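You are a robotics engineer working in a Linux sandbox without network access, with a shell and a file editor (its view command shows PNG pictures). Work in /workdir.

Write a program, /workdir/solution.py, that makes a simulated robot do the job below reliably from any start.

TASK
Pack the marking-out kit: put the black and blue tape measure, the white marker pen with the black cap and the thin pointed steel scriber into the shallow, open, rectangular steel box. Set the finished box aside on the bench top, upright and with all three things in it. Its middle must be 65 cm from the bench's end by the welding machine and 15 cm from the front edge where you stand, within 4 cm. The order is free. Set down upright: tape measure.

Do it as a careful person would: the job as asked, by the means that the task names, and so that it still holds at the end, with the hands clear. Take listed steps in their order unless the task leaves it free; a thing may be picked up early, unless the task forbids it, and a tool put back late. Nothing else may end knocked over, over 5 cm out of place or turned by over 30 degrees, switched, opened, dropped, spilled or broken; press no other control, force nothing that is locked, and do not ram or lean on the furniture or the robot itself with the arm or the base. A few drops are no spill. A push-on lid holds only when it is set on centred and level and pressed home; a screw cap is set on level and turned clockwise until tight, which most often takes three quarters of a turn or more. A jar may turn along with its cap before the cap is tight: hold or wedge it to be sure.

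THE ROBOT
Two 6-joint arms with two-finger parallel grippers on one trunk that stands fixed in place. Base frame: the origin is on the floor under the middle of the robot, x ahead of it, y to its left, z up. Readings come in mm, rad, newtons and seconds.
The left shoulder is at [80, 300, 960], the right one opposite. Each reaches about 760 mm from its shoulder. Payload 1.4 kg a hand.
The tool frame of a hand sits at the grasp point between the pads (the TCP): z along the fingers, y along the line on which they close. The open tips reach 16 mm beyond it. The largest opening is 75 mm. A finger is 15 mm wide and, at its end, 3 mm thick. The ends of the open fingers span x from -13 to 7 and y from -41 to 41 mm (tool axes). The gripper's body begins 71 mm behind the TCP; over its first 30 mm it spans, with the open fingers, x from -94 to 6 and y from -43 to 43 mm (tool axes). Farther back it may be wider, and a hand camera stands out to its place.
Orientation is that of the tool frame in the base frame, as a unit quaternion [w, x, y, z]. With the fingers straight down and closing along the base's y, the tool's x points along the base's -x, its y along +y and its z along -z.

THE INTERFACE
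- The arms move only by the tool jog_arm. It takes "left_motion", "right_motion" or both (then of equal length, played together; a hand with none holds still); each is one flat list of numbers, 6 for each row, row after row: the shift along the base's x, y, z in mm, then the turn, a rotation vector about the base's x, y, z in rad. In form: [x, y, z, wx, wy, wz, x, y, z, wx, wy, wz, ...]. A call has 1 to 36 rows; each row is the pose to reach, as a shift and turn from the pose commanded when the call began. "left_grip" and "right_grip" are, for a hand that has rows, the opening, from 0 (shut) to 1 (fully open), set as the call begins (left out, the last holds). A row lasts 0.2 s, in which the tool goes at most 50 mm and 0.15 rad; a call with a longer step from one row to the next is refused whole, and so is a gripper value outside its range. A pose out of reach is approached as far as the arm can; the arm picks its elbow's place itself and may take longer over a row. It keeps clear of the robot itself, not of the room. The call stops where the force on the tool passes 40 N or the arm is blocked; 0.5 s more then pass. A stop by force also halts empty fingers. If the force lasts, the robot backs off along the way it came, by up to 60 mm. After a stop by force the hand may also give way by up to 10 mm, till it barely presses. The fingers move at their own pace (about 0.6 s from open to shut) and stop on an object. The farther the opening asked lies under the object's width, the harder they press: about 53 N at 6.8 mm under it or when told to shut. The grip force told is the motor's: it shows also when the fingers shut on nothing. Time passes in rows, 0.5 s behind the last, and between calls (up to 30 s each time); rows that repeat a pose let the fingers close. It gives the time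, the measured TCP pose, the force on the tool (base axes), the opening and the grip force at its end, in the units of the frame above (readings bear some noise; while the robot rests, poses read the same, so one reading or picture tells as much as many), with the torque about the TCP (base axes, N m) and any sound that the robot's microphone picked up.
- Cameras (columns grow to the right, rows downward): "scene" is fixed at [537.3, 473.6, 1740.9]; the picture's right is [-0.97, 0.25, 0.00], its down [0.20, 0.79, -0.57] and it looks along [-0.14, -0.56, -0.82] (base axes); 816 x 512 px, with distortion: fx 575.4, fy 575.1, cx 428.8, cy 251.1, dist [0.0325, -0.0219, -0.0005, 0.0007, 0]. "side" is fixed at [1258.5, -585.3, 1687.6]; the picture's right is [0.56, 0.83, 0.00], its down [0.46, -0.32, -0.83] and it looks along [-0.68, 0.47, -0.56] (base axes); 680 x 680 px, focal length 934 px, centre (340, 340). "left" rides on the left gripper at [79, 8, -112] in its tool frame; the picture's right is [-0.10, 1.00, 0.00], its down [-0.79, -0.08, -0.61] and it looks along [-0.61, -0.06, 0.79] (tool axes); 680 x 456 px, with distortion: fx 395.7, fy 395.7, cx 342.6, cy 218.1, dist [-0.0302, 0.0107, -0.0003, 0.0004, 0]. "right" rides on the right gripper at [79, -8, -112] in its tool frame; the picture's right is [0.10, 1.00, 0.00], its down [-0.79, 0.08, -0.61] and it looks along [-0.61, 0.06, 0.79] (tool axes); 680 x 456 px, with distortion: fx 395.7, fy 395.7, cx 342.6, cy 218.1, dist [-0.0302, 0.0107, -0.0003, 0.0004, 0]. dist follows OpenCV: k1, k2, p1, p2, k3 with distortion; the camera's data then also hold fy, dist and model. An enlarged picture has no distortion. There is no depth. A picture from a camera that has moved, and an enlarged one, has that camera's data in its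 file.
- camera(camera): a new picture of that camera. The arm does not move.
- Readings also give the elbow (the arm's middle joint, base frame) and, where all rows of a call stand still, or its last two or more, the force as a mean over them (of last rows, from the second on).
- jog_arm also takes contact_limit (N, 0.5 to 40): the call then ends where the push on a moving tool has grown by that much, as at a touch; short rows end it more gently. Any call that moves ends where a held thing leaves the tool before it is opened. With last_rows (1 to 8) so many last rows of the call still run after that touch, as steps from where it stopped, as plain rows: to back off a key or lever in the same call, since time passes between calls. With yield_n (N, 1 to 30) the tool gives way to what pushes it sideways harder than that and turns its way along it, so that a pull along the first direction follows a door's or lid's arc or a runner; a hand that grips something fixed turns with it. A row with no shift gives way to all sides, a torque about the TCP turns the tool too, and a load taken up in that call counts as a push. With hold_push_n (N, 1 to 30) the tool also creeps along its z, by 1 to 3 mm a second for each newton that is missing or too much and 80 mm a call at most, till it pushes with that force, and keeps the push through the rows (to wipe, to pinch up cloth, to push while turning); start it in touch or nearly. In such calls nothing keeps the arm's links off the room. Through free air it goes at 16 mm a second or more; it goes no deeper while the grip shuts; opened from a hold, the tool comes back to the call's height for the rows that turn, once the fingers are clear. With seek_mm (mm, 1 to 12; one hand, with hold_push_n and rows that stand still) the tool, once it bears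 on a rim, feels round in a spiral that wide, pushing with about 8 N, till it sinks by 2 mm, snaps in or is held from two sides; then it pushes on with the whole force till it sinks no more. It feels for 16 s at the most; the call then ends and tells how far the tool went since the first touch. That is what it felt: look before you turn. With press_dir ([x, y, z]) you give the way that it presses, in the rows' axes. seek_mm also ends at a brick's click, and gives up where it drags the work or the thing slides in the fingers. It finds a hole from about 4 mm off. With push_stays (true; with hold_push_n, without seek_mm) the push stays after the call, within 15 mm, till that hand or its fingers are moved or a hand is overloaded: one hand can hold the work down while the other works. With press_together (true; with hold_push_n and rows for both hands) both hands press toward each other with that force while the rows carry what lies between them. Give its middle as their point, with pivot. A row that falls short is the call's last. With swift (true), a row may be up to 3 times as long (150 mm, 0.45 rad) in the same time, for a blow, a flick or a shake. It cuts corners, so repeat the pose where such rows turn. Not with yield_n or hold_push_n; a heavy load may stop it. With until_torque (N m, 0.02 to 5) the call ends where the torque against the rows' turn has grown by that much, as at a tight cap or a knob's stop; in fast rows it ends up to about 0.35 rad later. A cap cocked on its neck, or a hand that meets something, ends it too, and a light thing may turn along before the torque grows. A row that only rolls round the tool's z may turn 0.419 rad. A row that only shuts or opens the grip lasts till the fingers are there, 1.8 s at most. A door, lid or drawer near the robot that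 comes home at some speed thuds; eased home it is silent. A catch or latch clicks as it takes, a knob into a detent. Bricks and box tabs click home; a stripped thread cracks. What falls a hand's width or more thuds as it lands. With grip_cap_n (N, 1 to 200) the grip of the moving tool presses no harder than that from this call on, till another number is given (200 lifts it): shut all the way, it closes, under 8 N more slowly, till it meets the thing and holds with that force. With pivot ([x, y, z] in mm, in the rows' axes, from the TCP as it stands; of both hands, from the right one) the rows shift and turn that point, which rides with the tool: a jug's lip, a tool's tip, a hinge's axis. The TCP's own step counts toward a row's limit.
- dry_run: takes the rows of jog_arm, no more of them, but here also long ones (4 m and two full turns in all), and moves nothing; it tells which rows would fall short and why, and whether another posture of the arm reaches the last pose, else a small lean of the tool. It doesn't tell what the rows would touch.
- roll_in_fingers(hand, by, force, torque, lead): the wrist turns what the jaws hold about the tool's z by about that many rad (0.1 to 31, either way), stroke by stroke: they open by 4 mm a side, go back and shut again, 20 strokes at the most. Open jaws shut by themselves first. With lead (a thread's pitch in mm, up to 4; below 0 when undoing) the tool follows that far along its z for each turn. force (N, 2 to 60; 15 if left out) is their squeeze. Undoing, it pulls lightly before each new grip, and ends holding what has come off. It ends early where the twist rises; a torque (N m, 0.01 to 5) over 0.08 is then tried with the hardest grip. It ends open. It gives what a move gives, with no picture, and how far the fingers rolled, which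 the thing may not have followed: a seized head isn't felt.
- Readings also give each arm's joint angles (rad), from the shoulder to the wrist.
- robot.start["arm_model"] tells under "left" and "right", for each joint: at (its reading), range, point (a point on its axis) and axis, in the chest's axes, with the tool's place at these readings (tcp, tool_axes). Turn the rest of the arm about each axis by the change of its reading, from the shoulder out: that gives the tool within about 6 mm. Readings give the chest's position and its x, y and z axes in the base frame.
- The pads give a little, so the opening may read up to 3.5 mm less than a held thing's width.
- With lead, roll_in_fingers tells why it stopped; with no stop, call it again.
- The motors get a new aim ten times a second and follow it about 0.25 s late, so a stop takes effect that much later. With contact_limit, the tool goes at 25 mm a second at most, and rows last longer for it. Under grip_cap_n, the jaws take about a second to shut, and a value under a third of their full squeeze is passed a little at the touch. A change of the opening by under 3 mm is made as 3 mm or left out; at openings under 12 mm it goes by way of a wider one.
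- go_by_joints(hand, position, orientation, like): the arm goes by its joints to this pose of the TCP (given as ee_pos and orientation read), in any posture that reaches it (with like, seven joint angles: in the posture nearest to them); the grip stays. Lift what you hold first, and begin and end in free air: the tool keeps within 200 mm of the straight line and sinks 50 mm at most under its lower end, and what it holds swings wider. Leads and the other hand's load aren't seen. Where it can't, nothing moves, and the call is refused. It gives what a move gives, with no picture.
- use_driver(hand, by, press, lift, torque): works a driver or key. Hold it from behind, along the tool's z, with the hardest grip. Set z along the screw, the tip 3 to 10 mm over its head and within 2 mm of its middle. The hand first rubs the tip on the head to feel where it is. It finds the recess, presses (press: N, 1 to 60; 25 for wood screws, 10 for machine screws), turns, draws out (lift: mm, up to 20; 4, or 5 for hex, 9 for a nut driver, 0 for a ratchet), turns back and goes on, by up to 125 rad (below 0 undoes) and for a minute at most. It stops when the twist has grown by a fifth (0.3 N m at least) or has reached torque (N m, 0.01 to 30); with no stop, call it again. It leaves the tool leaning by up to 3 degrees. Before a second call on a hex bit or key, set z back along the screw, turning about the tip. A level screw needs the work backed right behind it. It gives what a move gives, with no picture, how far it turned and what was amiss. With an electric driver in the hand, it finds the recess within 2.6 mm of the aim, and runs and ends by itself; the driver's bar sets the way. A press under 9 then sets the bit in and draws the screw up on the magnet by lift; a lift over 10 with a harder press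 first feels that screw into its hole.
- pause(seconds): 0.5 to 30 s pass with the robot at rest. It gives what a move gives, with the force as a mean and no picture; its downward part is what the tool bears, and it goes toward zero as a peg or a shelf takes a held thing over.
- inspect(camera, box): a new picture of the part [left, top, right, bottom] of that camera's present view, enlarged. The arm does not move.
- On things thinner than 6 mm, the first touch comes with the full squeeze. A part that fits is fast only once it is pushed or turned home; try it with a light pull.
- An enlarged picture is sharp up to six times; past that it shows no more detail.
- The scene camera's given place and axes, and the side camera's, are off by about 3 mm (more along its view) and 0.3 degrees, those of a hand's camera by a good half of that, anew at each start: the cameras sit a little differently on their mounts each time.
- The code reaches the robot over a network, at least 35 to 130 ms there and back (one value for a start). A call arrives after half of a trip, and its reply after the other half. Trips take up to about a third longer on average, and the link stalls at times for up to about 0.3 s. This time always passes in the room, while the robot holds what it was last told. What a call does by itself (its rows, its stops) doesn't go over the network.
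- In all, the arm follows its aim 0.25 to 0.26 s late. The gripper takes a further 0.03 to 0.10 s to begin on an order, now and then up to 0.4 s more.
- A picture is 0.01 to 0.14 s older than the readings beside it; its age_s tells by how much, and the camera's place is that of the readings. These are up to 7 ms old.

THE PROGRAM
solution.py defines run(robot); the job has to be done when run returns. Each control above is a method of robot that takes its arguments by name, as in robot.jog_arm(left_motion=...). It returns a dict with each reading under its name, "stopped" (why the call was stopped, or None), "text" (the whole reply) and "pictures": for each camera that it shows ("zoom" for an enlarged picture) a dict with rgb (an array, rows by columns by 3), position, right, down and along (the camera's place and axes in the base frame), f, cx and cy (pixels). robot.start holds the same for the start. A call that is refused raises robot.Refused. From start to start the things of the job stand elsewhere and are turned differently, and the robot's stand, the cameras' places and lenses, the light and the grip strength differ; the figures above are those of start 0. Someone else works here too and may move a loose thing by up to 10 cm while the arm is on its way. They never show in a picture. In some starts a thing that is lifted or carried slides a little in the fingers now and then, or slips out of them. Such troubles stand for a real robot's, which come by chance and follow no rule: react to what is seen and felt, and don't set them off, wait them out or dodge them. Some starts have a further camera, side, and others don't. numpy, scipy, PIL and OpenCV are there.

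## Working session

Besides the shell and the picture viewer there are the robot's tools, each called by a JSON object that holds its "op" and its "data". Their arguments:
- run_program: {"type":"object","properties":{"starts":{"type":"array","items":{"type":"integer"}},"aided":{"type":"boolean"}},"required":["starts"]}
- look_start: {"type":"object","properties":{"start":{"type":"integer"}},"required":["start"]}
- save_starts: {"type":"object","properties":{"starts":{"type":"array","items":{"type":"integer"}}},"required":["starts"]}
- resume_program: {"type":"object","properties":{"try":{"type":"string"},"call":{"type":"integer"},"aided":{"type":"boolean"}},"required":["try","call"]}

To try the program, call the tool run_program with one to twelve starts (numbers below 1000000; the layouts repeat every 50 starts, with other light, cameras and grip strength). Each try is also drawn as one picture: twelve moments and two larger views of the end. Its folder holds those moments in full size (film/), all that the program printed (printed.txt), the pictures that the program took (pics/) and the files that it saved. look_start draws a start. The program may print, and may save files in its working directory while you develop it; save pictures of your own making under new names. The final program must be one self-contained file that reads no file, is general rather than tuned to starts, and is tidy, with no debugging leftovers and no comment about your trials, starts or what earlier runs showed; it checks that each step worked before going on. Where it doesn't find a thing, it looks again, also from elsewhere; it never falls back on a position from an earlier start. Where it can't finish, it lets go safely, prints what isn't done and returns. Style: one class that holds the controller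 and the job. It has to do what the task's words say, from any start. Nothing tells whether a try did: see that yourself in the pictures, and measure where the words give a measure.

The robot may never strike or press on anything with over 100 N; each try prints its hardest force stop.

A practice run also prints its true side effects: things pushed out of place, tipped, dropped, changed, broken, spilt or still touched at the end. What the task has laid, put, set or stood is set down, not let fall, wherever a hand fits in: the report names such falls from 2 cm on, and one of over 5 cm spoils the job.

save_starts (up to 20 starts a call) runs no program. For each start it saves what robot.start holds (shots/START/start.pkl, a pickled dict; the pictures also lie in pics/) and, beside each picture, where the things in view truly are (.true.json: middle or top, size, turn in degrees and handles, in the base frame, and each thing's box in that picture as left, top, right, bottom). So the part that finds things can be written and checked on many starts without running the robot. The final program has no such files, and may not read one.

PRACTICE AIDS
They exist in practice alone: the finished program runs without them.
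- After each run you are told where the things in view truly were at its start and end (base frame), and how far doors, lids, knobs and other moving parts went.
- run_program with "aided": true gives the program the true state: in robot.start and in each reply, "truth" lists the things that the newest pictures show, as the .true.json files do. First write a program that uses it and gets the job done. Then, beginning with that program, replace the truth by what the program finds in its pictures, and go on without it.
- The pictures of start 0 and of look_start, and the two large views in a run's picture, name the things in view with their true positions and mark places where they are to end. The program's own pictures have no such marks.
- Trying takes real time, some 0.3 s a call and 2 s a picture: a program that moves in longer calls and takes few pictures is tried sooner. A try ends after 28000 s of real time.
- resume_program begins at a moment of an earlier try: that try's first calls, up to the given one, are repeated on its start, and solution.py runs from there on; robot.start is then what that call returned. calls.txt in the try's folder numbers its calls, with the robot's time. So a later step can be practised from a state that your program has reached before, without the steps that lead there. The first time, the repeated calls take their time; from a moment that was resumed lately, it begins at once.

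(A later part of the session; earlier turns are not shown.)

```bash
cd /workdir; cat src/5_control.py; cat src/dev_log.py
```

```text
# ---------------------------------------------------------------- the controller and the job

HOVER = 55.0


class KitPacker:
    """The controller of the two arms and their cameras, and the job done with them."""

    def __init__(self, robot):
        self.robot = robot
        self.readings = dict(robot.start)
        self.scene = view_of(robot.start["pictures"]["scene"])
        self.offsets = {hand: np.zeros(6) for hand in SIDE}
        self.doubt = {hand: np.eye(6) * 0.035 ** 2 for hand in SIDE}
        self.parked = {hand: self.parking(hand) for hand in SIDE}
        self.front = self.goal = self.chart = None
        self.places = {}
        self.unconfirmed = {}

    # ------------------------------------------------------------ moving

    def read_pose(self, hand):
        w, x, y, z = self.readings[hand + "_orientation"]
        return np.array(self.readings[hand + "_ee_pos"], float), Rotation.from_quat([x, y, z, w]).as_matrix()

    def joints(self, hand):
        """The arm's true joint angles, as far as the bench's grain has shown the readings to be off."""
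        return joints_for(hand, *self.read_pose(hand)) + self.offsets[hand]

    def pose(self, hand):
        return pose_for(hand, self.joints(hand))

    def opening(self, hand):
        return self.readings[hand + "_opening"]

    def jog(self, hand, rows, opening=None, **options):
        """Plays the rows. Returns whether they ran to their end."""
        if opening is not None:
            options[hand + "_grip"] = float(np.clip(opening / WIDEST, 0, 1))
        reply = self.robot.jog_arm(**{hand + "_motion": np.ravel(rows).tolist()}, **options)
        self.readings.update(reply)
        return not reply["stopped"]

    def follow(self, hand, route, speed=40.0, **options):
        """Moves through these joint angles at no more than speed mm a row, easing in and out."""
        corners = np.vstack([self.joints(hand), route]) - self.offsets[hand]
        path = np.vstack([np.linspace(a, b, 60) for a, b in zip(corners, corners[1:])])
        points, frames = pose_for(hand, path)
        swings = Rotation.from_matrix(frames[1:] @ frames[:-1].transpose(0, 2, 1)).magnitude()
        effort = np.r_[0, np.cumsum(np.maximum(length(np.diff(points, axis=0)) / speed, swings / min(0.13, speed / 200)) + 1e-9)]
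        count = int(effort[-1]) + 4
        pace = np.minimum(1, np.minimum(np.arange(count) + 1, np.arange(count, 0, -1)) / 3)
        marks = np.r_[0, np.cumsum(pace)] / pace.sum() * effort[-1]
        points, frames = pose_for(hand, np.stack([np.interp(marks, effort, angles) for angles in path.T], -1))
        for first in range(0, count, 36):
            rows = slice(first + 1, first + 37)
            turns = Rotation.from_matrix(frames[rows] @ frames[first].T).as_rotvec()
            if not self.jog(hand, np.c_[points[rows] - points[first], turns], **options):
                return False
        return True

    def settle(self, hand, route, speed=15.0):
        """Follows the route, then makes up for what the soft joints fell short of its end."""
        for _ in range(4):
            if not self.follow(hand, route, speed):
                return False
            route = route[-1:]
            if length(self.pose(hand)[0] - pose_for(hand, route[0])[0]) < 2 and np.abs(self.joints(hand) - route[0]).max() < 0.02:
                break
        return True

    def touch_down(self, hand, joints):
        """Sinks toward the posture till the hand bears on something. Returns how far above the posture that is."""
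        height = pose_for(hand, joints)[0][2]
        if self.follow(hand, [hoisted(hand, joints, 3.0)], 6.0):
            for _ in range(6):
                before = self.pose(hand)[0][2]
                went = self.follow(hand, [hoisted(hand, self.joints(hand), -4.0)], 6.0)
                if not went or before - self.pose(hand)[0][2] < 1.5 and before < height + 8:
                    break
        return self.pose(hand)[0][2] - height

    def grip(self, hand, opening, **options):
        return self.jog(hand, np.zeros((5, 6)), opening, **options)

    def travel(self, hand, goal, load=(), speed=40.0, opening=None):
        """Moves to a posture over all that lies on the bench. The load is the foot of a held thing in the tool frame."""
        start, blocks = self.joints(hand), self.obstacles("held")
        lows = np.vstack([(0, 0, 16), *load])
        for height in (0, 15, 30, 50, 80, 120, 170):
            route = [hoisted(hand, start, height), hoisted(hand, goal, height), goal]
            points, frames = pose_for(hand, np.linspace(*route[:2], 25))
            feet = points[:, None] + lows @ frames.transpose(0, 2, 1)
            room = min(hand_gaps(hand, points, frames, self.opening(hand), blocks).min(), gaps(feet, 0.0, blocks).min())
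            if room > 12 and feet[..., 2].min() > BENCH + 35:
                break
        return self.follow(hand, route, speed, opening=opening)

    def parking(self, hand):
        """A folded posture in which the arm hides little of the bench from the scene camera."""
        spots = pixels(self.scene, combos(np.arange(340, 760, 20), np.arange(-480, 481, 20), [BENCH]))
        postures = [np.array([SIDE[hand] * yaw, -0.3, 1.7, 1.35, 0, 0]) for yaw in (0.6, 0.3, 0.9, 1.2, 0.0)]
        hidden = [np.nansum(look_up(behind_balls(self.scene, arm_balls(hand, posture, WIDEST), 10).hidden.astype(np.float32), spots))
                  for posture in postures]
        return postures[int(np.argmin(hidden))]

    def park(self, *hands):
        for hand in hands or SIDE:
            if np.abs(self.joints(hand) - self.parked[hand]).max() > 0.25:
                self.travel(hand, self.parked[hand])

    def obstacles(self, *but):
        """The blocks that a hand must keep clear of."""
        blocks = [(self.front + FREE_DEPTH + 300, 0, 0, 300, 1000, BENCH + 45)]
        for name, place in self.places.items():
            if name not in but:
                blocks += walls_of(place) if name == "box" else [block_of(name, place)]
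        return blocks

    # ------------------------------------------------------------ looking

    def without_arms(self, view):
        for hand in SIDE:
            view = behind_balls(view, arm_balls(hand, self.joints(hand), self.opening(hand)), 10)
        return view

    def scene_view(self, near=None, radius=0.0):
        """A new picture of the scene camera, enlarged round a place if one is given and in view."""
        if near is not None:
            cube = combos((-radius, radius), (-radius, radius), (BENCH, BENCH + 50)) + [near[0], near[1], 0]
            spots, limit = pixels(self.scene, cube), self.scene.light.shape[::-1]
            low, high = np.clip(spots.min(0), 0, limit), np.clip(spots.max(0), 0, limit)
            if (high - low).min() > 40:
                reply = self.robot.inspect(camera="scene", box=[int(v) for v in (*low, *high)])
                return self.without_arms(view_of(reply["pictures"]["zoom"]))
        return self.without_arms(view_of(self.robot.camera(camera="scene")["pictures"]["scene"]))

    def hand_view(self, hand):
        """A new picture of a hand's camera, put in its true place by the grain of the bench."""
        view = view_of(self.robot.camera(camera=hand)["pictures"][hand])
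        point, frame = self.read_pose(hand)
        read = joints_for(hand, point, frame)
        mount, axes = (view.eye - point) @ frame, view.axes @ frame
        balls = hand_balls(hand, self.opening(hand))[:-4]
        view = behind_balls(view, np.c_[point + balls[:, :3] @ frame.T, balls[:, 3]], 2.5)

        def shifted(offsets):
            point, frame = pose_for(hand, read + offsets)
            return altered(view, eye=point + frame @ mount, axes=axes @ frame.T)

        arm = arm_balls(OTHER[hand], self.joints(OTHER[hand]), self.opening(OTHER[hand]))
        view.hidden = behind_balls(shifted(self.offsets[hand]), arm, 15).hidden
        self.calibrate(hand, shifted)
        return shifted(self.offsets[hand])

    def calibrate(self, hand, shifted):
        """Updates the arm's joint offsets so that its picture of the bench agrees with the chart."""
        before, doubt = self.offsets[hand], self.doubt[hand] + np.eye(6) * 0.006 ** 2
        firmness, offsets = np.linalg.cholesky(np.linalg.inv(doubt)).T, before
        cover = [block_of(name, place) for name, place in self.places.items()]
        for reach in (56 if np.trace(doubt) > 0.005 else 24, 14, 8):
            view = shifted(offsets)
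            seen, known = grain_matches(behind_blocks(view, cover, 6), self.chart, self.front, reach)
            if len(seen) < 12:
                return False
            rays, good = (seen - view.eye) @ view.axes.T, agreeing(view.eye, seen, known)

            def misses(offsets):
                view = shifted(offsets)
                ways = rays @ view.axes
                return (view.eye + ways * (BENCH - view.eye[2]) / ways[:, 2:] - known)[:, :2]

            for limit in (5.0, 3.0):
                if good.sum() < 10:
                    return False
                weight = 1 / np.sqrt(max(1.5, good.sum() / 12))
                fit = least_squares(lambda x: np.r_[weight * misses(x)[good].ravel(), firmness @ (x - before)], offsets, x_scale=0.01)
                offsets, good = fit.x, length(misses(fit.x)) < limit
        if good.mean() < 0.5:
            return False
        self.offsets[hand], self.doubt[hand] = offsets, np.linalg.inv(fit.jac.T @ fit.jac)
        return True

    def look_at(self, hand, target, turned=0.0):
        """The hand's view of the target from steeply above, clear of its fingers, with the wrist rolled about so far."""
        options = combos(np.radians(np.arange(-180, 180, 10)), np.radians(np.arange(-30, 51, 5)),
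                         np.radians(np.arange(-40, 41, 10)), (260, 310, 360, 430, 520, 640, 800))
        frames = aimed(*options[:, :3].T)
        rays = frames @ unit(np.array([-0.36, 0.0, 0.93]))
        points = np.r_[target[:2], BENCH] - options[:, 3:] * rays - frames @ np.array([79.0, 0.0, -112.0])
        joints = joints_for(hand, points, frames)
        good = ((joints > JOINT_LOW + 0.1) & (joints < JOINT_HIGH - 0.1)).all(1) & (points[:, 2] > BENCH + 115)
        good &= (points[:, 0] > 230) & (np.abs(points[:, 1]) < 580) & (points[:, 1] * SIDE[hand] > -120)
        cost = 3 * rays[:, 2] + np.abs(options[:, 3] - 330) / 300 + 0.25 * (np.abs(joints[:, 4]) + np.abs(joints[:, 5] - turned))
        self.park(OTHER[hand])
        if good.any():
            self.travel(hand, joints[good][cost[good].argmin()], opening=WIDEST)
        return self.hand_view(hand)

    def without_others(self, view, name):
        """The view without what would be mistaken for the thing or hides it."""
        blocks = self.obstacles(name, "scriber", "marker" if name != "scriber" else name)[1:]
        if name in ("marker", "scriber"):
            blocks.append((self.front - 400, 0, 0, 400, 1200, BENCH))
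        return behind_blocks(view, blocks, 2)

    def candidates(self, name, view, middle, radius):
        return search(self.without_others(view, name), name, middle, radius, (self.front, self.front + FREE_DEPTH))

    def spot(self, name, view, middle, radius):
        """Whether the view shows the thing within the radius of the middle. If so, its place is noted."""
        score, place = self.candidates(name, view, middle, radius)[0]
        if score > SURE[name]:
            self.places[name] = place
        return score > SURE[name]

    def searches(self, name):
        """Views in which to look for a thing, with the middle and the radius of each search, the most promising first."""
        near = self.places.get(name)
        nearer = "left" if near is not None and near[1] > 0 else "right"
        if near is not None:
            if self.in_box(name):
                yield self.look_at(nearer, near), near, 70
            self.park()
            yield self.scene_view(near, 110 + SIZE[name][0] / 2), near, 130
            yield self.look_at(nearer, near, 1.2), near, 160
        self.park()
        for _, place in self.candidates(name, self.scene_view(), (self.front + 150, 0), 620)[:3]:
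            yield self.scene_view(place, 40 + SIZE[name][0] / 2), place, 40
        for depth, turned in ((130, 0.0), (200, -1.2)):
            for y in (0, 160, 320, 480, -160, -320, -480):
                target = (self.front + depth, y)
                yield self.look_at("left" if y > turned else "right", target, turned), target, 170

    def find(self, name):
        return any(self.spot(name, *where) for where in self.searches(name))

    def still_there(self, hand, name):
        """How far a thing lies from its noted place, seen from the waiting hand or else from above; None if it isn't seen there."""
        place = self.places[name]
        for look in (lambda: self.hand_view(hand), lambda: self.scene_view(place, 30 + SIZE[name][0] / 2)):
            score, seen = refined(fitter(self.without_others(look(), name), name, STEPS[name][3] / 2, place), name, place)
            along, across = within(place, seen)
            if score > SURE[name] - 0.1 and abs(along) < 20 and abs(across) < 9 and abs(seen[2] - place[2]) * SIZE[name][0] < 20:
                return seen - place
        doubted = self.unconfirmed.pop(name, None)
        if doubted is not None and length(doubted[:2] - place[:2]) < 8:
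            return np.zeros(3)
        self.unconfirmed[name] = place
        return None

    def in_box(self, name):
        if name == "box" or name not in self.places or "box" not in self.places:
            return False
        x, y = within(self.places["box"], outlines(name, self.places[name][None]))
        return np.abs(x).max() < SIZE["box"][0] / 2 + 6 and np.abs(y).max() < SIZE["box"][1] / 2 + 6

    def survey(self):
        """Raises the hands, charts the bench top and measures its edges. Returns whether both were found."""
        for hand in SIDE:
            point, frame = self.pose(hand)
            self.follow(hand, [*(joints_for(hand, point + rise * UP, frame) for rise in (40, 80, 120) if point[2] + rise < BENCH + 110),
                               self.parked[hand]], 25.0)
        view = self.scene_view()
        score, box = search(view, "box", (560, 0), 520, (280, 840))[0]
        if score > SURE["box"]:
            self.places["box"], view = box, behind_blocks(view, [block_of("box", box)], 10)
        edge = last_edge(view, BENCH_GRID[:, 300:800], 200, 280, 150)
        if edge is None:
            return False
        self.front = edge[0]
        marks, seen = grain(view, BENCH_GRID, self.front)
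        for y in (-660, 440, -330, 50):
            closer, trusted = grain(self.scene_view((self.front + 170, y), 210), BENCH_GRID, self.front)
            marks, seen = np.where(trusted > 0, closer, marks), np.maximum(seen, trusted)
        self.chart = marks, seen

        for hand, y in (("left", 330), ("left", 130), ("right", -150), ("right", -380)):
            self.look_at(hand, (self.front + 150, y))
        first, ends = int((self.front + 10 - BENCH_GRID[0, 0, 0]) / CELL), []
        for y, turned in ((-700, 0.0), (-780, 0.0), (-740, -1.5), (-620, 1.5), (-900, 0.0)):
            view = self.look_at("right", (self.front + 70, y), turned)
            edge = last_edge(view, BENCH_GRID[first:first + 100, :420].transpose(1, 0, 2), 280, 200, 50)
            ends += [] if edge is None else [edge[1]]
            if len(ends) > 1 and np.abs(np.subtract(ends[:-1], ends[-1])).min() < 12:
                break
        if ends:
            self.goal = np.array([self.front + FROM_FRONT, np.median(ends) + FROM_END])
        return bool(ends)

    # ------------------------------------------------------------ handling

    def reach_for(self, hand, name, joints, opening):
        """Brings the open hand to just over a grasp, if the thing is still there. Returns the grasp as last seen, or None."""
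        point, frame = pose_for(hand, joints)
        for back in (70, 35, 0):
            waiting = hoisted(hand, joints_for(hand, point - back * frame[:, 2] * [1, 1, 0], frame), HOVER + (name == "tape") * 15)
            way = np.linspace(waiting, hoisted(hand, joints, 14.0), 6)
            if np.isfinite(strain(way)).all() and hand_gaps(hand, *pose_for(hand, way), opening, self.obstacles()).min() > 4:
                break
        self.park(OTHER[hand])
        if not self.travel(hand, waiting, opening=WIDEST):
            return None
        change = self.still_there(hand, name)
        if change is None:
            return None
        lever = point - np.r_[self.places[name][:2], 0]
        across = unit(frame[:, 1] * [1, 1, 0])
        joints = joints_for(hand, point + across * ((change * [1, 1, 0] + change[2] * np.cross(UP, lever)) @ across), frame)
        self.grip(hand, opening)
        return joints if self.settle(hand, [waiting]) and self.settle(hand, [hoisted(hand, joints, 14.0)]) else None

    def holds(self, hand, name):
        width = WALL if name == "box" else SIZE[name][1]
        return max(width - 8, 0.5 if name != "box" else -1) < self.opening(hand) < width + 5

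    def withdraw(self, hand, opening):
        """Opens the hand and lifts it clear."""
        self.grip(hand, opening)
        self.follow(hand, [hoisted(hand, self.joints(hand), HOVER + 10)], 14.0)

    def spots_for(self, name):
        """Places in the box for a thing, each with the cost of its own room and of the room left for later things."""
        blocks = self.obstacles(name)
        spots = box_spots(name, self.places["box"], blocks, self.front)
        for later in ORDER[ORDER.index(name) + 1:]:
            if len(spots) and not self.in_box(later):
                spots[:, 3] += crowding(name, spots, later, box_spots(later, self.places["box"], self.obstacles(name, later), self.front))
        return spots

    def plan(self, name, spots, floor):
        """The cheapest way to take a thing and set it on one of the spots, as (cost, hand, pick, put), or None."""
        plans, blocks = [], self.obstacles(name)
        for hand in SIDE:
            picks = pick_options(hand, self.offsets[hand], name, self.places[name], BOX_FLOOR if self.in_box(name) else BENCH,
                                 blocks, self.front)[:30]
            if len(picks) and len(spots):
                puts = put_options(hand, self.offsets[hand], name, picks, spots, floor, blocks)
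                plans += [(put.cost, hand, picks[int(put.pick)], put) for put in puts[:1]]
        return min(plans, key=lambda plan: plan[0], default=None)

    def carry(self, name, plan):
        """Takes a thing and sets it down as planned. Returns whether all of that went well."""
        _, hand, pick, put = plan
        joints = self.reach_for(hand, name, pick.joints, pick.opening)
        if joints is None:
            return False
        reached = self.settle(hand, [joints]) if name == "tape" else self.touch_down(hand, joints) < 9
        if not (reached and self.grip(hand, 0.0) and self.holds(hand, name)):
            self.withdraw(hand, pick.opening)
            return False
        point, frame = pose_for(hand, put.joints)
        load = (outlines(name, put.place[None])[0] + [0, 0, BOX_FLOOR - BENCH] - point) @ frame
        del self.places[name]
        went = self.follow(hand, [hoisted(hand, joints, HOVER)], 14.0) and self.travel(hand, hoisted(hand, put.joints, HOVER), load, 25.0)
        went = went and self.holds(hand, name)
        if went:
            self.hand_view(hand)
            went = self.settle(hand, [hoisted(hand, put.joints, HOVER)]) and self.settle(hand, [hoisted(hand, put.joints, 12.0)])
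        if went:
            self.touch_down(hand, put.joints)
        self.places[name] = put.place if went else np.r_[self.pose(hand)[0][:2], 0]
        self.withdraw(hand, SIZE[name][1] + PLAY)
        return went

    def pack(self, name):
        """Gets a thing into the box. Returns whether it was seen there."""
        for _ in range(7):
            if not self.find(name):
                return False
            if self.in_box(name):
                return True
            self.find("box")
            plan = self.plan(name, self.spots_for(name), BOX_FLOOR)
            if plan is None:
                return False
            self.carry(name, plan)
        return False

    def shift_box(self, target):
        """Pinches a wall of the box and takes it toward the target, just off the bench top."""
        box, plans = self.places["box"], []
        contents = [name for name in ORDER if self.in_box(name)]
        loose = [block_of(name, self.places[name]) for name in ORDER if name in self.places and name not in contents]
        for hand in SIDE:
            options = shift_options(hand, self.offsets[hand], box, target,
                                    [block_of(name, self.places[name]) for name in contents], loose, self.front)
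            plans += [(option.cost, hand, option) for option in options[:1]]
        if not plans:
            return False
        _, hand, plan = min(plans, key=lambda plan: plan[0])
        joints = self.reach_for(hand, "box", plan.joints, plan.opening)
        if joints is None:
            return True
        if self.settle(hand, [joints]) and self.grip(hand, 0.0) and self.holds(hand, "box"):
            if self.follow(hand, hoisted(hand, np.vstack([joints, plan.route]), 6.0), 8.0):
                self.settle(hand, plan.route[-1:], 6.0)
            for name in ("box", *contents):
                self.places[name] = placed(plan.place[None], np.array([[*within(box, self.places[name]), self.places[name][2] - box[2]]]))[0, 0]
                self.places[name][2] += plan.place[2]
        self.withdraw(hand, plan.opening)
        return True

    def off_goal(self):
        return length(self.places["box"][:2] - self.goal)

    def work(self):
        """Does the job. Returns what isn't done."""
        if not self.survey():
            return ["the bench's edges weren't found, so nothing is packed or set aside"]
        if not self.find("box"):
            return ["the box wasn't found, so nothing is packed or set aside"]
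        for name in reversed(ORDER):
            self.find(name)
        missing = [name for name in ORDER if not self.pack(name)]
        for _ in range(6):
            if not self.find("box") or self.off_goal() < 0.35 * TOLERANCE or not self.shift_box(self.goal):
                break
        self.park()
        return [f"the {name} isn't in the box" for name in missing] + ["the box isn't at its place"] * (self.off_goal() > TOLERANCE).item()


def run(robot):
    undone = KitPacker(robot).work()
    print("Not done: " + "; ".join(undone) + "." if undone else "The kit is packed and set aside.")


# ---- development logging
import pickle, time, traceback
NAMES={'steel tray':'box','tape measure':'tape','marker pen':'marker','scriber':'scriber'}
def run(robot):
    LOG=open('log.txt','w'); keep=[]; T={}; depth=[0]; calls=[0]
    def say(*a): print('  '*depth[0],*a,file=LOG,flush=True)
    def truth(r):
        for t in r.get('truth') or []:
            if t['name'] in NAMES and 'centre' in t: T[NAMES[t['name']]]=np.r_[t['centre'][:2],np.radians(t['yaw']),t['centre'][2]]
            if 'strip' in t['name']: T['goal']=np.array([t['top'][0]+10,t['top'][1]-80])
    truth(robot.start)
    def f(x):
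        if isinstance(x,np.ndarray) and x.dtype.kind=='f' and x.size<7: return str(x.round(2 if abs(x).max()<7 else 1).tolist())
        if isinstance(x,(float,np.floating)): return '%.2f'%x
        if isinstance(x,(str,bool,np.bool_,int,type(None))): return str(x)
        if isinstance(x,tuple) and len(x)<4: return '('+','.join(map(f,x))+')'
        return '.'
    class Spy:
        start=robot.start
        def __getattr__(s,k):
            g=getattr(robot,k)
            def h(**a):
                r=g(**a); calls[0]+=1; truth(r)
                if r.get('stopped'): say('STOP',calls[0],r['stopped'])
                if 'sound' in r.get('text','').lower(): say('SOUND',calls[0],[l for l in r['text'].split('\n') if 'sound' in l.lower()])
                return r
            return h
    j=KitPacker(Spy())
    def wrapm(n):
        g=getattr(j,n)
        def h(*a,**k):
            if n in ('carry','pack','shift_box','reach_for','survey','still_there','find','stand_up','rake'): say('>',n,*map(f,a),'call',calls[0]); depth[0]+=1; r=g(*a,**k); depth[0]-=1
            else: r=g(*a,**k)
            ex=''
            if n in('hand_view','scene_view'):
                keep.append((n,{x:(cv2.imencode('.png',np.clip(np.exp(y)-7.5,0,255).astype(np.uint8))[1] if x=='colour' else cv2.imencode('.png',y)[1] if x=='hidden' else y) for x,y in vars(r).items() if x not in('light','blue')},{x:y.copy() for x,y in T.items()},{x:y.copy() for x,y in j.places.items()},j.front)); ex='view %d call %d'%(len(keep)-1,calls[0])
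            if n=='calibrate': ex=np.degrees(j.offsets[a[0]]).round(1).tolist()
            if n=='candidates': ex=' '.join('%.2f'%x[0] for x in r[:4])+' '+f(r[0][1])+(' err '+f(np.r_[r[0][1][:2]-T[a[0]][:2],np.degrees(wrap(r[0][1][2]-T[a[0]][2]))])+' z %.0f'%T[a[0]][3] if a[0] in T else '')
            if n=='plan' and r: ex='cost %.1f %s pick %.1f tilt %d ahead %d open %d put %s'%(r[0],r[1],r[2].cost,np.degrees(r[2].tilt),r[2].ahead,r[2].opening,f(r[3].place))
            if n=='settle': ex='miss '+f(j.pose(a[0])[0]-pose_for(a[0],a[1][-1])[0])
            if n in('touch_down','grip'): ex='F '+f(np.array(j.readings[a[0]+'_ft_force']))+' open %.1f call %d'%(j.opening(a[0]),calls[0])
            if n=='survey': ex='front %s goal %s true %s'%(f(j.front),f(j.goal),f(T.get('goal')))
            say(n,*[f(x) for x in a if f(x)!='.' and not(isinstance(x,np.ndarray) and x.size==6)],'->',f(r),ex)
            return r
        setattr(j,n,h)
    for n in 'carry pack shift_box reach_for survey still_there find hand_view scene_view calibrate candidates plan settle touch_down grip stand_up rake'.split():
        if hasattr(j,n): wrapm(n)
    global refined
    r0=refined
    def refined(fit,name,place):
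        r=r0(fit,name,place)
        if traceback.extract_stack()[-2].name!='search': say('refined',name,'%.2f'%r[0],f((r[1]-place)*[1,1,57.3]))
        return r
    try: u=j.work(); say('END',u); print('undone',u,'off %.0f'%j.off_goal())
    except Exception: say(traceback.format_exc()); print(traceback.format_exc()[-600:])
    pickle.dump(keep,open('views.pkl','wb'))
```

```bash
cd /workdir; ls runs; cat lg.sh; cat vw.py; cat ev.py; cat p1.py; cat common.py; ls runs/011_start3
```

```text
002_start1
005_start0
006_start3
007_start3
008_start0
008_start3
008_start6
009_start14
009_start2
009_start25
009_start42
009_start57
009_start63
010_start0
011_start1
011_start17
011_start25
011_start3
011_start5
011_start7
012_start0
#!/bin/bash
# compact log: lg.sh folder from-pattern
grep -v -E '^\s*(> find|find .* True|> still|still_there|> reach|reach_for .*\[|settle .* True|calibrate .* True)' runs/$1/log.txt | sed -E 's/^ +//; s/-> \. //; s/scene_view.*view ([0-9]+) call ([0-9]+)/S\1@\2/; s/hand_view (l|r).*view ([0-9]+) call ([0-9]+)/H\1\2@\3/; s/candidates ([a-z ]+) [\[(][^])]*[])] /c \1 r/' | sed -n "/$2/,\$p" | tr '\n' '|' | sed -E 's/\|(> )/\n\1/g; s/\|(plan|STOP|SOUND|END)/\n\1/g' | cut -c1-${3:-900}; echo
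import pickle,sys,numpy as np,cv2
from sol import *
from mont import mont
def load_views(folder):
    out=[]
    for n,d,T,P,front in pickle.load(open(f'/workdir/runs/{folder}/views.pkl','rb')):
        out.append((n,d,T,P,front))
    return out
def mk(d):
    rgb=cv2.imdecode(d['colour'],1).astype(np.float32); c=np.log(rgb+8)
    return SimpleNamespace(eye=d['eye'],axes=d['axes'],lens=d['lens'],colour=c,light=np.log(rgb.mean(2)+8),blue=c[...,2]-c[...,:2].mean(2),hidden=cv2.imdecode(d['hidden'],0))
def draw(e,what='P'):
    n,d,T,P,front=e; v=mk(d); im=cv2.imdecode(d['colour'],1)[:,:,::-1].copy()
    for name,p in (P if what=='P' else T).items():
        if name in SIZE:
            u=pixels(v,placed(p[None,:3],np.array([(-1,-1,0),(1,-1,0),(1,1,0),(-1,1,0)])*np.array(SIZE[name])/2+[0,0,930 if name=='box' else 903]))[0]
            if abs(u).max()<3000: cv2.polylines(im,[u.astype(np.int32)],True,(0,0,255) if what=='P' else (0,255,0),1)
    return im
if __name__=='__main__':
    ims=[];labs=[];C={}
    for a in sys.argv[3:]:
        f,ks=a.split(':'); V=load_views(f)
        for k in ks.split(','): ims.append(draw(V[int(k)])); labs.append(f[9:]+':'+k)
    mont(ims,int(sys.argv[1]),int(sys.argv[2]),'v/a.png',labs)
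from vw import *
import glob,os
from multiprocessing import Pool
cv2.setNumThreads(1)
def one(a):
    f,name=a; out=[]
    for k,(n,d,T,P,front) in enumerate(load_views(f)):
        if k<5 or name not in T or front is None: continue
        v=mk(d); t=T[name]; j=KitPacker.__new__(KitPacker); j.front=front; j.places=dict(P)
        lying=name=='tape' and t[3]<925
        g=placed(t[None,:3],combos(np.linspace(-.5,.5,7)*SIZE[name][0],np.linspace(-.5,.5,3)*SIZE[name][1],[900+SIZE[name][2]*.6]))
        if name in P and length(P[name][:2]-t[:2])>40 or name not in P and k>18: continue
        w=j.without_others(v,name)
        vis=np.isfinite(look_up(layer(w,w.light,1,g[0,0]),pixels(w,g))).mean()
        if vis<0.6: continue
        steep=unit(v.eye-g[0,0])[2]
        if name=='tape':
            A,B=('fallen tape','tape') if lying else ('tape','fallen tape')
            r=search(w,A,t[:2],45,(0,999)); other=search(w,B,t[:2],45,(0,999))[0][0]
        else:
            r=search(w,name,t[:2],70,(0,999)); other=max([x[0] for x in r if length(x[1][:2]-t[:2])>35 or abs(wrap(x[1][2]-t[2],np.pi))>0.3],default=0)
        e=r[0][1]-t[:3]
        out.append((f,k,n[0],lying,j.in_box(name),round(vis,2),round(steep,2),round(r[0][0],2),round(other,2),int(length(e[:2])),int(np.degrees(wrap(e[2],np.pi)))))
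    return out
if __name__=='__main__':
    name=sys.argv[1]; F=[os.path.basename(os.path.dirname(p)) for pat in sys.argv[3:] for p in glob.glob(f'runs/{pat}/views.pkl')]
    with Pool(2) as p: R=sum(p.map(one,[(f,name) for f in F]),[])
    for key in sorted({r[2:5] for r in R}):
        S=np.array([r[7:] for r in R if r[2:5]==key],float)
        print(key,len(S),'true',np.percentile(S[:,0],[0,10,50]).round(2),'other',np.percentile(S[:,1],[50,90,100]).round(2),'margin',np.percentile(S[:,0]-S[:,1],[0,10]).round(2),'yaw',np.percentile(abs(S[:,3]),[50,90,100]).round())
    for r in sorted(R,key=lambda r:min(r[7]-SURE[name],r[7]-r[8]))[:int(sys.argv[2])]: print(*r)
from tv import *
def one(i):
    s,T=load(i); front=T['edge']+10; P={n:tp(T[n]) for n in SIZE}; out=[]; t0=time.time()
    done=[]
    for n in ('scriber','marker','tape'):
        blocks=walls_of(P['box'])+[block_of(m,P[m]) for m in P if m not in(n,'box')]+[(front+650,0,0,295,900,945)]
        spots=box_spots(n,P['box'],blocks,front); best=None; pk=9e9
        for h in SIDE:
            picks=pick_options(h,np.zeros(6),n,P[n],900,blocks,front)
            if not len(picks): continue
            pk=min(pk,picks.cost[0])
            puts=put_options(h,np.zeros(6),n,picks[:30],spots,903,blocks)
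            if len(puts) and (best is None or puts.cost[0]<best[0]): best=(puts.cost[0],h,picks[int(puts.pick[0])],puts[0])
        if best:
            P[n]=best[3].place; out.append('%s %4.1f/%4.1f t%3d a%3d n%4d'%(best[1][0],pk,best[0],np.degrees(best[2].tilt),best[2].ahead,len(spots)))
        else: out.append('- %4.1f/ --- %15d'%(min(pk,99),len(spots)))
    return '%2d %d '%(i,front)+' | '.join(out)+' %.1fs'%(time.time()-t0)
if __name__=='__main__':
    with Pool(2) as p: print('\n'.join(p.map(one,range(50))))
import pickle,json,glob,numpy as np,os,cv2
from scipy.spatial.transform import Rotation as Rot
def load(i):
    s=pickle.load(open(f'/workdir/shots/{i}/start.pkl','rb'))
    T={}
    for f in glob.glob(f'/workdir/shots/{i}/pics/*.true.json'):
        for t in json.load(open(f))['things']:
            if 'centre' in t: T[{'steel tray':'box','tape measure':'tape','marker pen':'marker','scriber':'scriber'}.get(t['name'],t['name'])]=t
            elif 'strip' in t['name']: T['edge']=t['top'][0]-150; T['end']=t['top'][1]-730
    return s,T
def loadpic(path):
    p=json.load(open(path.replace('.png','.json')))
    for k in ['position','right','down','along','dist']:
        if k in p: p[k]=np.array(p[k],float)
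    p['rgb']=cv2.imread(path)[:,:,::-1].copy()
    return p
def project(p,X):
    d=np.asarray(X,float)-p['position']
    z=d@p['along']; z=np.maximum(z,1e-3)
    x=(d@p['right'])/z; y=(d@p['down'])/z
    if 'dist' in p:
        k1,k2,p1,p2,_=p['dist']; r2=np.minimum(x*x+y*y,2.0); g=1+k1*r2+k2*r2*r2
        x,y=x*g+2*p1*x*y+p2*(r2+2*x*x), y*g+p1*(r2+2*y*y)+2*p2*x*y
    return np.stack([p['cx']+p['f']*x,p['cy']+p.get('fy',p['f'])*y],-1)
def top(p,x0,x1,y0,y1,z=900,step=2):
    X,Y=np.meshgrid(np.arange(x0,x1,step),np.arange(y0,y1,step),indexing='ij')
    uv=project(p,np.stack([X,Y,np.full(X.shape,z)],-1)).astype(np.float32)
    return cv2.remap(p['rgb'],uv[...,0]-.5,uv[...,1]-.5,cv2.INTER_LINEAR)
calls.txt
film
film.png
log.txt
pics
printed.txt
solution.py
views.pkl
```

```bash
cd /workdir; ./lg.sh runs/011_start7 'survey ->' 170 | head -120; cat runs/011_start7/printed.txt
```

```text
undone ["the box isn't at its place"] off 215grep: runs/runs/011_start7/log.txt: No such file or directory
```

```bash
cd /workdir; ./lg.sh 011_start7 'survey ->' 700 | head -70; sed -n 1,12p runs/011_start7/calls.txt | cut -c1-250
```

```text
survey -> True front 467.00 goal [617.0, -87.0] true [610.0, -100.0]|S11@22|c box r130 0.83 0.83 0.77 0.74 [557.9, -6.0, 3.1] err [6.9, 0.0, -0.32] z 915|S12@23|c tape r620 0.68 0.64 0.52 0.50 [560.2, -148.7, 2.1] err [9.2, 0.3, 173.9] z 933|S13@24|c tape r40 0.67 0.59 0.55 0.51 [555.4, -149.7, 2.2] err [4.4, -0.7, -177.4] z 933|S14@25|c marker r620 0.84 0.76 0.53 0.51 [729.7, 185.9, 3.5] err [9.7, -1.1, 1.1] z 909|S15@26|c marker r40 0.83 0.75 0.44 0.39 [729.7, 185.9, 3.5] err [9.7, -1.1, 1.1] z 909|S16@27|c scriber r620 0.76 0.76 0.63 0.50 [534.1, 365.9, 0.2] err [14.1, 2.9, 3.7] z 905|S17@28|c scriber r40 0.75 0.75 0.73 0.55 [532.6, 365.0, 0.2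] err [12.6, 2.0, 3.3] z 905
> pack scriber call 28|S18@29|c scriber r130 0.77 0.73 0.59 0.50 [531.0, 365.1, 0.2] err [11.0, 2.1, 2.7] z 905|S19@30|c box r130 0.83 0.80 0.76 0.73 [557.9, -6.0, -0.0] err [6.9, 0.0, 179.6] z 915
plan scriber 903.00 cost 1.4 left pick 0.7 tilt 35 ahead -10 open 42 put [558.1, 24.0, 0.1]
> carry scriber . call 30|Hl20@32|refined scriber 0.82 [-10.3, 2.7, -2.4]|grip left 42.00 -> True F [-0.6, 1.4, 1.6] open 42.0 call 33|touch_down left -> -3.07 F [-1.6, -1.1, 2.9] open 42.0 call 43|grip left 0.00 -> True F [-1.2, -0.5, 2.8] open 8.1 call 44|Hl21@47|touch_down left -> 0.36 F [-5.0, 3.1, -0.6] open 7.5 call 61|grip left 21.00 -> True F [-0.3, -0.1, 0.2] open 21.4 call 62|carry scriber -> True |Hl22@65|c scriber r70 0.72 0.63 0.51 0.36 [555.3, 20.5, 0.1] err [6.3, 6.49, 0.91] z 908|pack scriber -> True 
> pack marker call 65|S23@67|c marker r130 0.82 0.74 0.56 0.53 [730.6, 186.3, 3.5] err [10.6, -0.7, 1.1] z 909|S24@68|c box r130 0.83 0.80 0.72 0.71 [557.9, -6.0, -0.0] err [6.9, 0.0, 179.6] z 915
plan marker 903.00 cost 4.9 left pick 2.0 tilt 50 ahead -30 open 52 put [587.8, -26.2, -3.0]
> carry marker . call 68|calibrate left -> False [1.0, 2.8, -3.5, 2.2, 0.9, -0.4]|Hl25@70|refined marker 0.19 [-27.8, 4.5, -8.3]|S26@71|refined marker 0.84 [-1.88, -0.69, 0.0]|grip left 52.00 -> True F [-5.2, 2.1, 0.2] open 52.0 call 72|touch_down left -> -10.65 F [-2.6, -0.7, 2.5] open 52.0 call 82|grip left 0.00 -> True F [-5.5, 1.4, 1.4] open 16.8 call 83|calibrate left -> False [1.0, 2.8, -3.5, 2.2, 0.9, -0.4]|Hl27@86|touch_down left -> 0.88 F [0.1, 0.3, 0.8] open 16.6 call 96|grip left 30.00 -> True F [0.5, 0.3, 1.0] open 29.7 call 97|carry marker -> True |Hr28@101|c marker r70 0.93 0.73 0.43 0.41 [585.2, -30.4, 3.3] err [7.2, 3.6, 0.3] z 914|pack marker ->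 True 
> pack tape call 101|S29@103|c tape r130 0.66 0.61 0.59 0.54 [555.4, -149.7, 2.2] err [4.4, -0.7, -177.4] z 933|S30@104|c box r130 0.82 0.80 0.73 0.70 [557.9, -6.0, -0.0] err [6.9, 0.0, 179.6] z 915
plan tape 903.00 cost 3.6 right pick 1.1 tilt 35 ahead 0 open 75 put [513.0, 14.3, -2.9]
> carry tape . call 104|Hr31@106|refined tape 0.72 [-1.0, 4.9, -7.8]|grip right 75.00 -> True F [2.3, 0.7, 0.4] open 75.0 call 107|grip right 0.00 -> True F [-5.9, -2.7, -0.2] open 31.6 call 115|Hr32@118|touch_down right -> 26.67 F [-3.2, -2.7, 19.6] open 31.3 call 131|grip right 43.00 -> True F [-4.6, -3.5, 6.5] open 43.4 call 132|carry tape -> True |Hl33@136|c tape r70 0.60 0.54 0.54 0.44 [543.8, 32.1, 0.3] err [13.8, 5.1, 1.5] z 933|pack tape -> True |S34@138|c box r130 0.82 0.82 0.71 0.69 [562.1, 121.3, -0.1] err [7.1, 0.3, -179.6] z 915
> shift_box [617.0, -87.0] call 138|shift_box [617.0, -87.0] -> False 
END ["the box isn't at its place"]|

1 4.1 s jog_arm
2 8.1 s jog_arm
3 8.2 s camera
4 15.0 s camera
5 15.2 s inspect
6 15.4 s inspect
7 15.6 s inspect
8 20.8 s jog_arm
9 20.9 s camera
10 27.7 s jog_arm
11 27.8 s camera
12 31.6 s jog_arm
```

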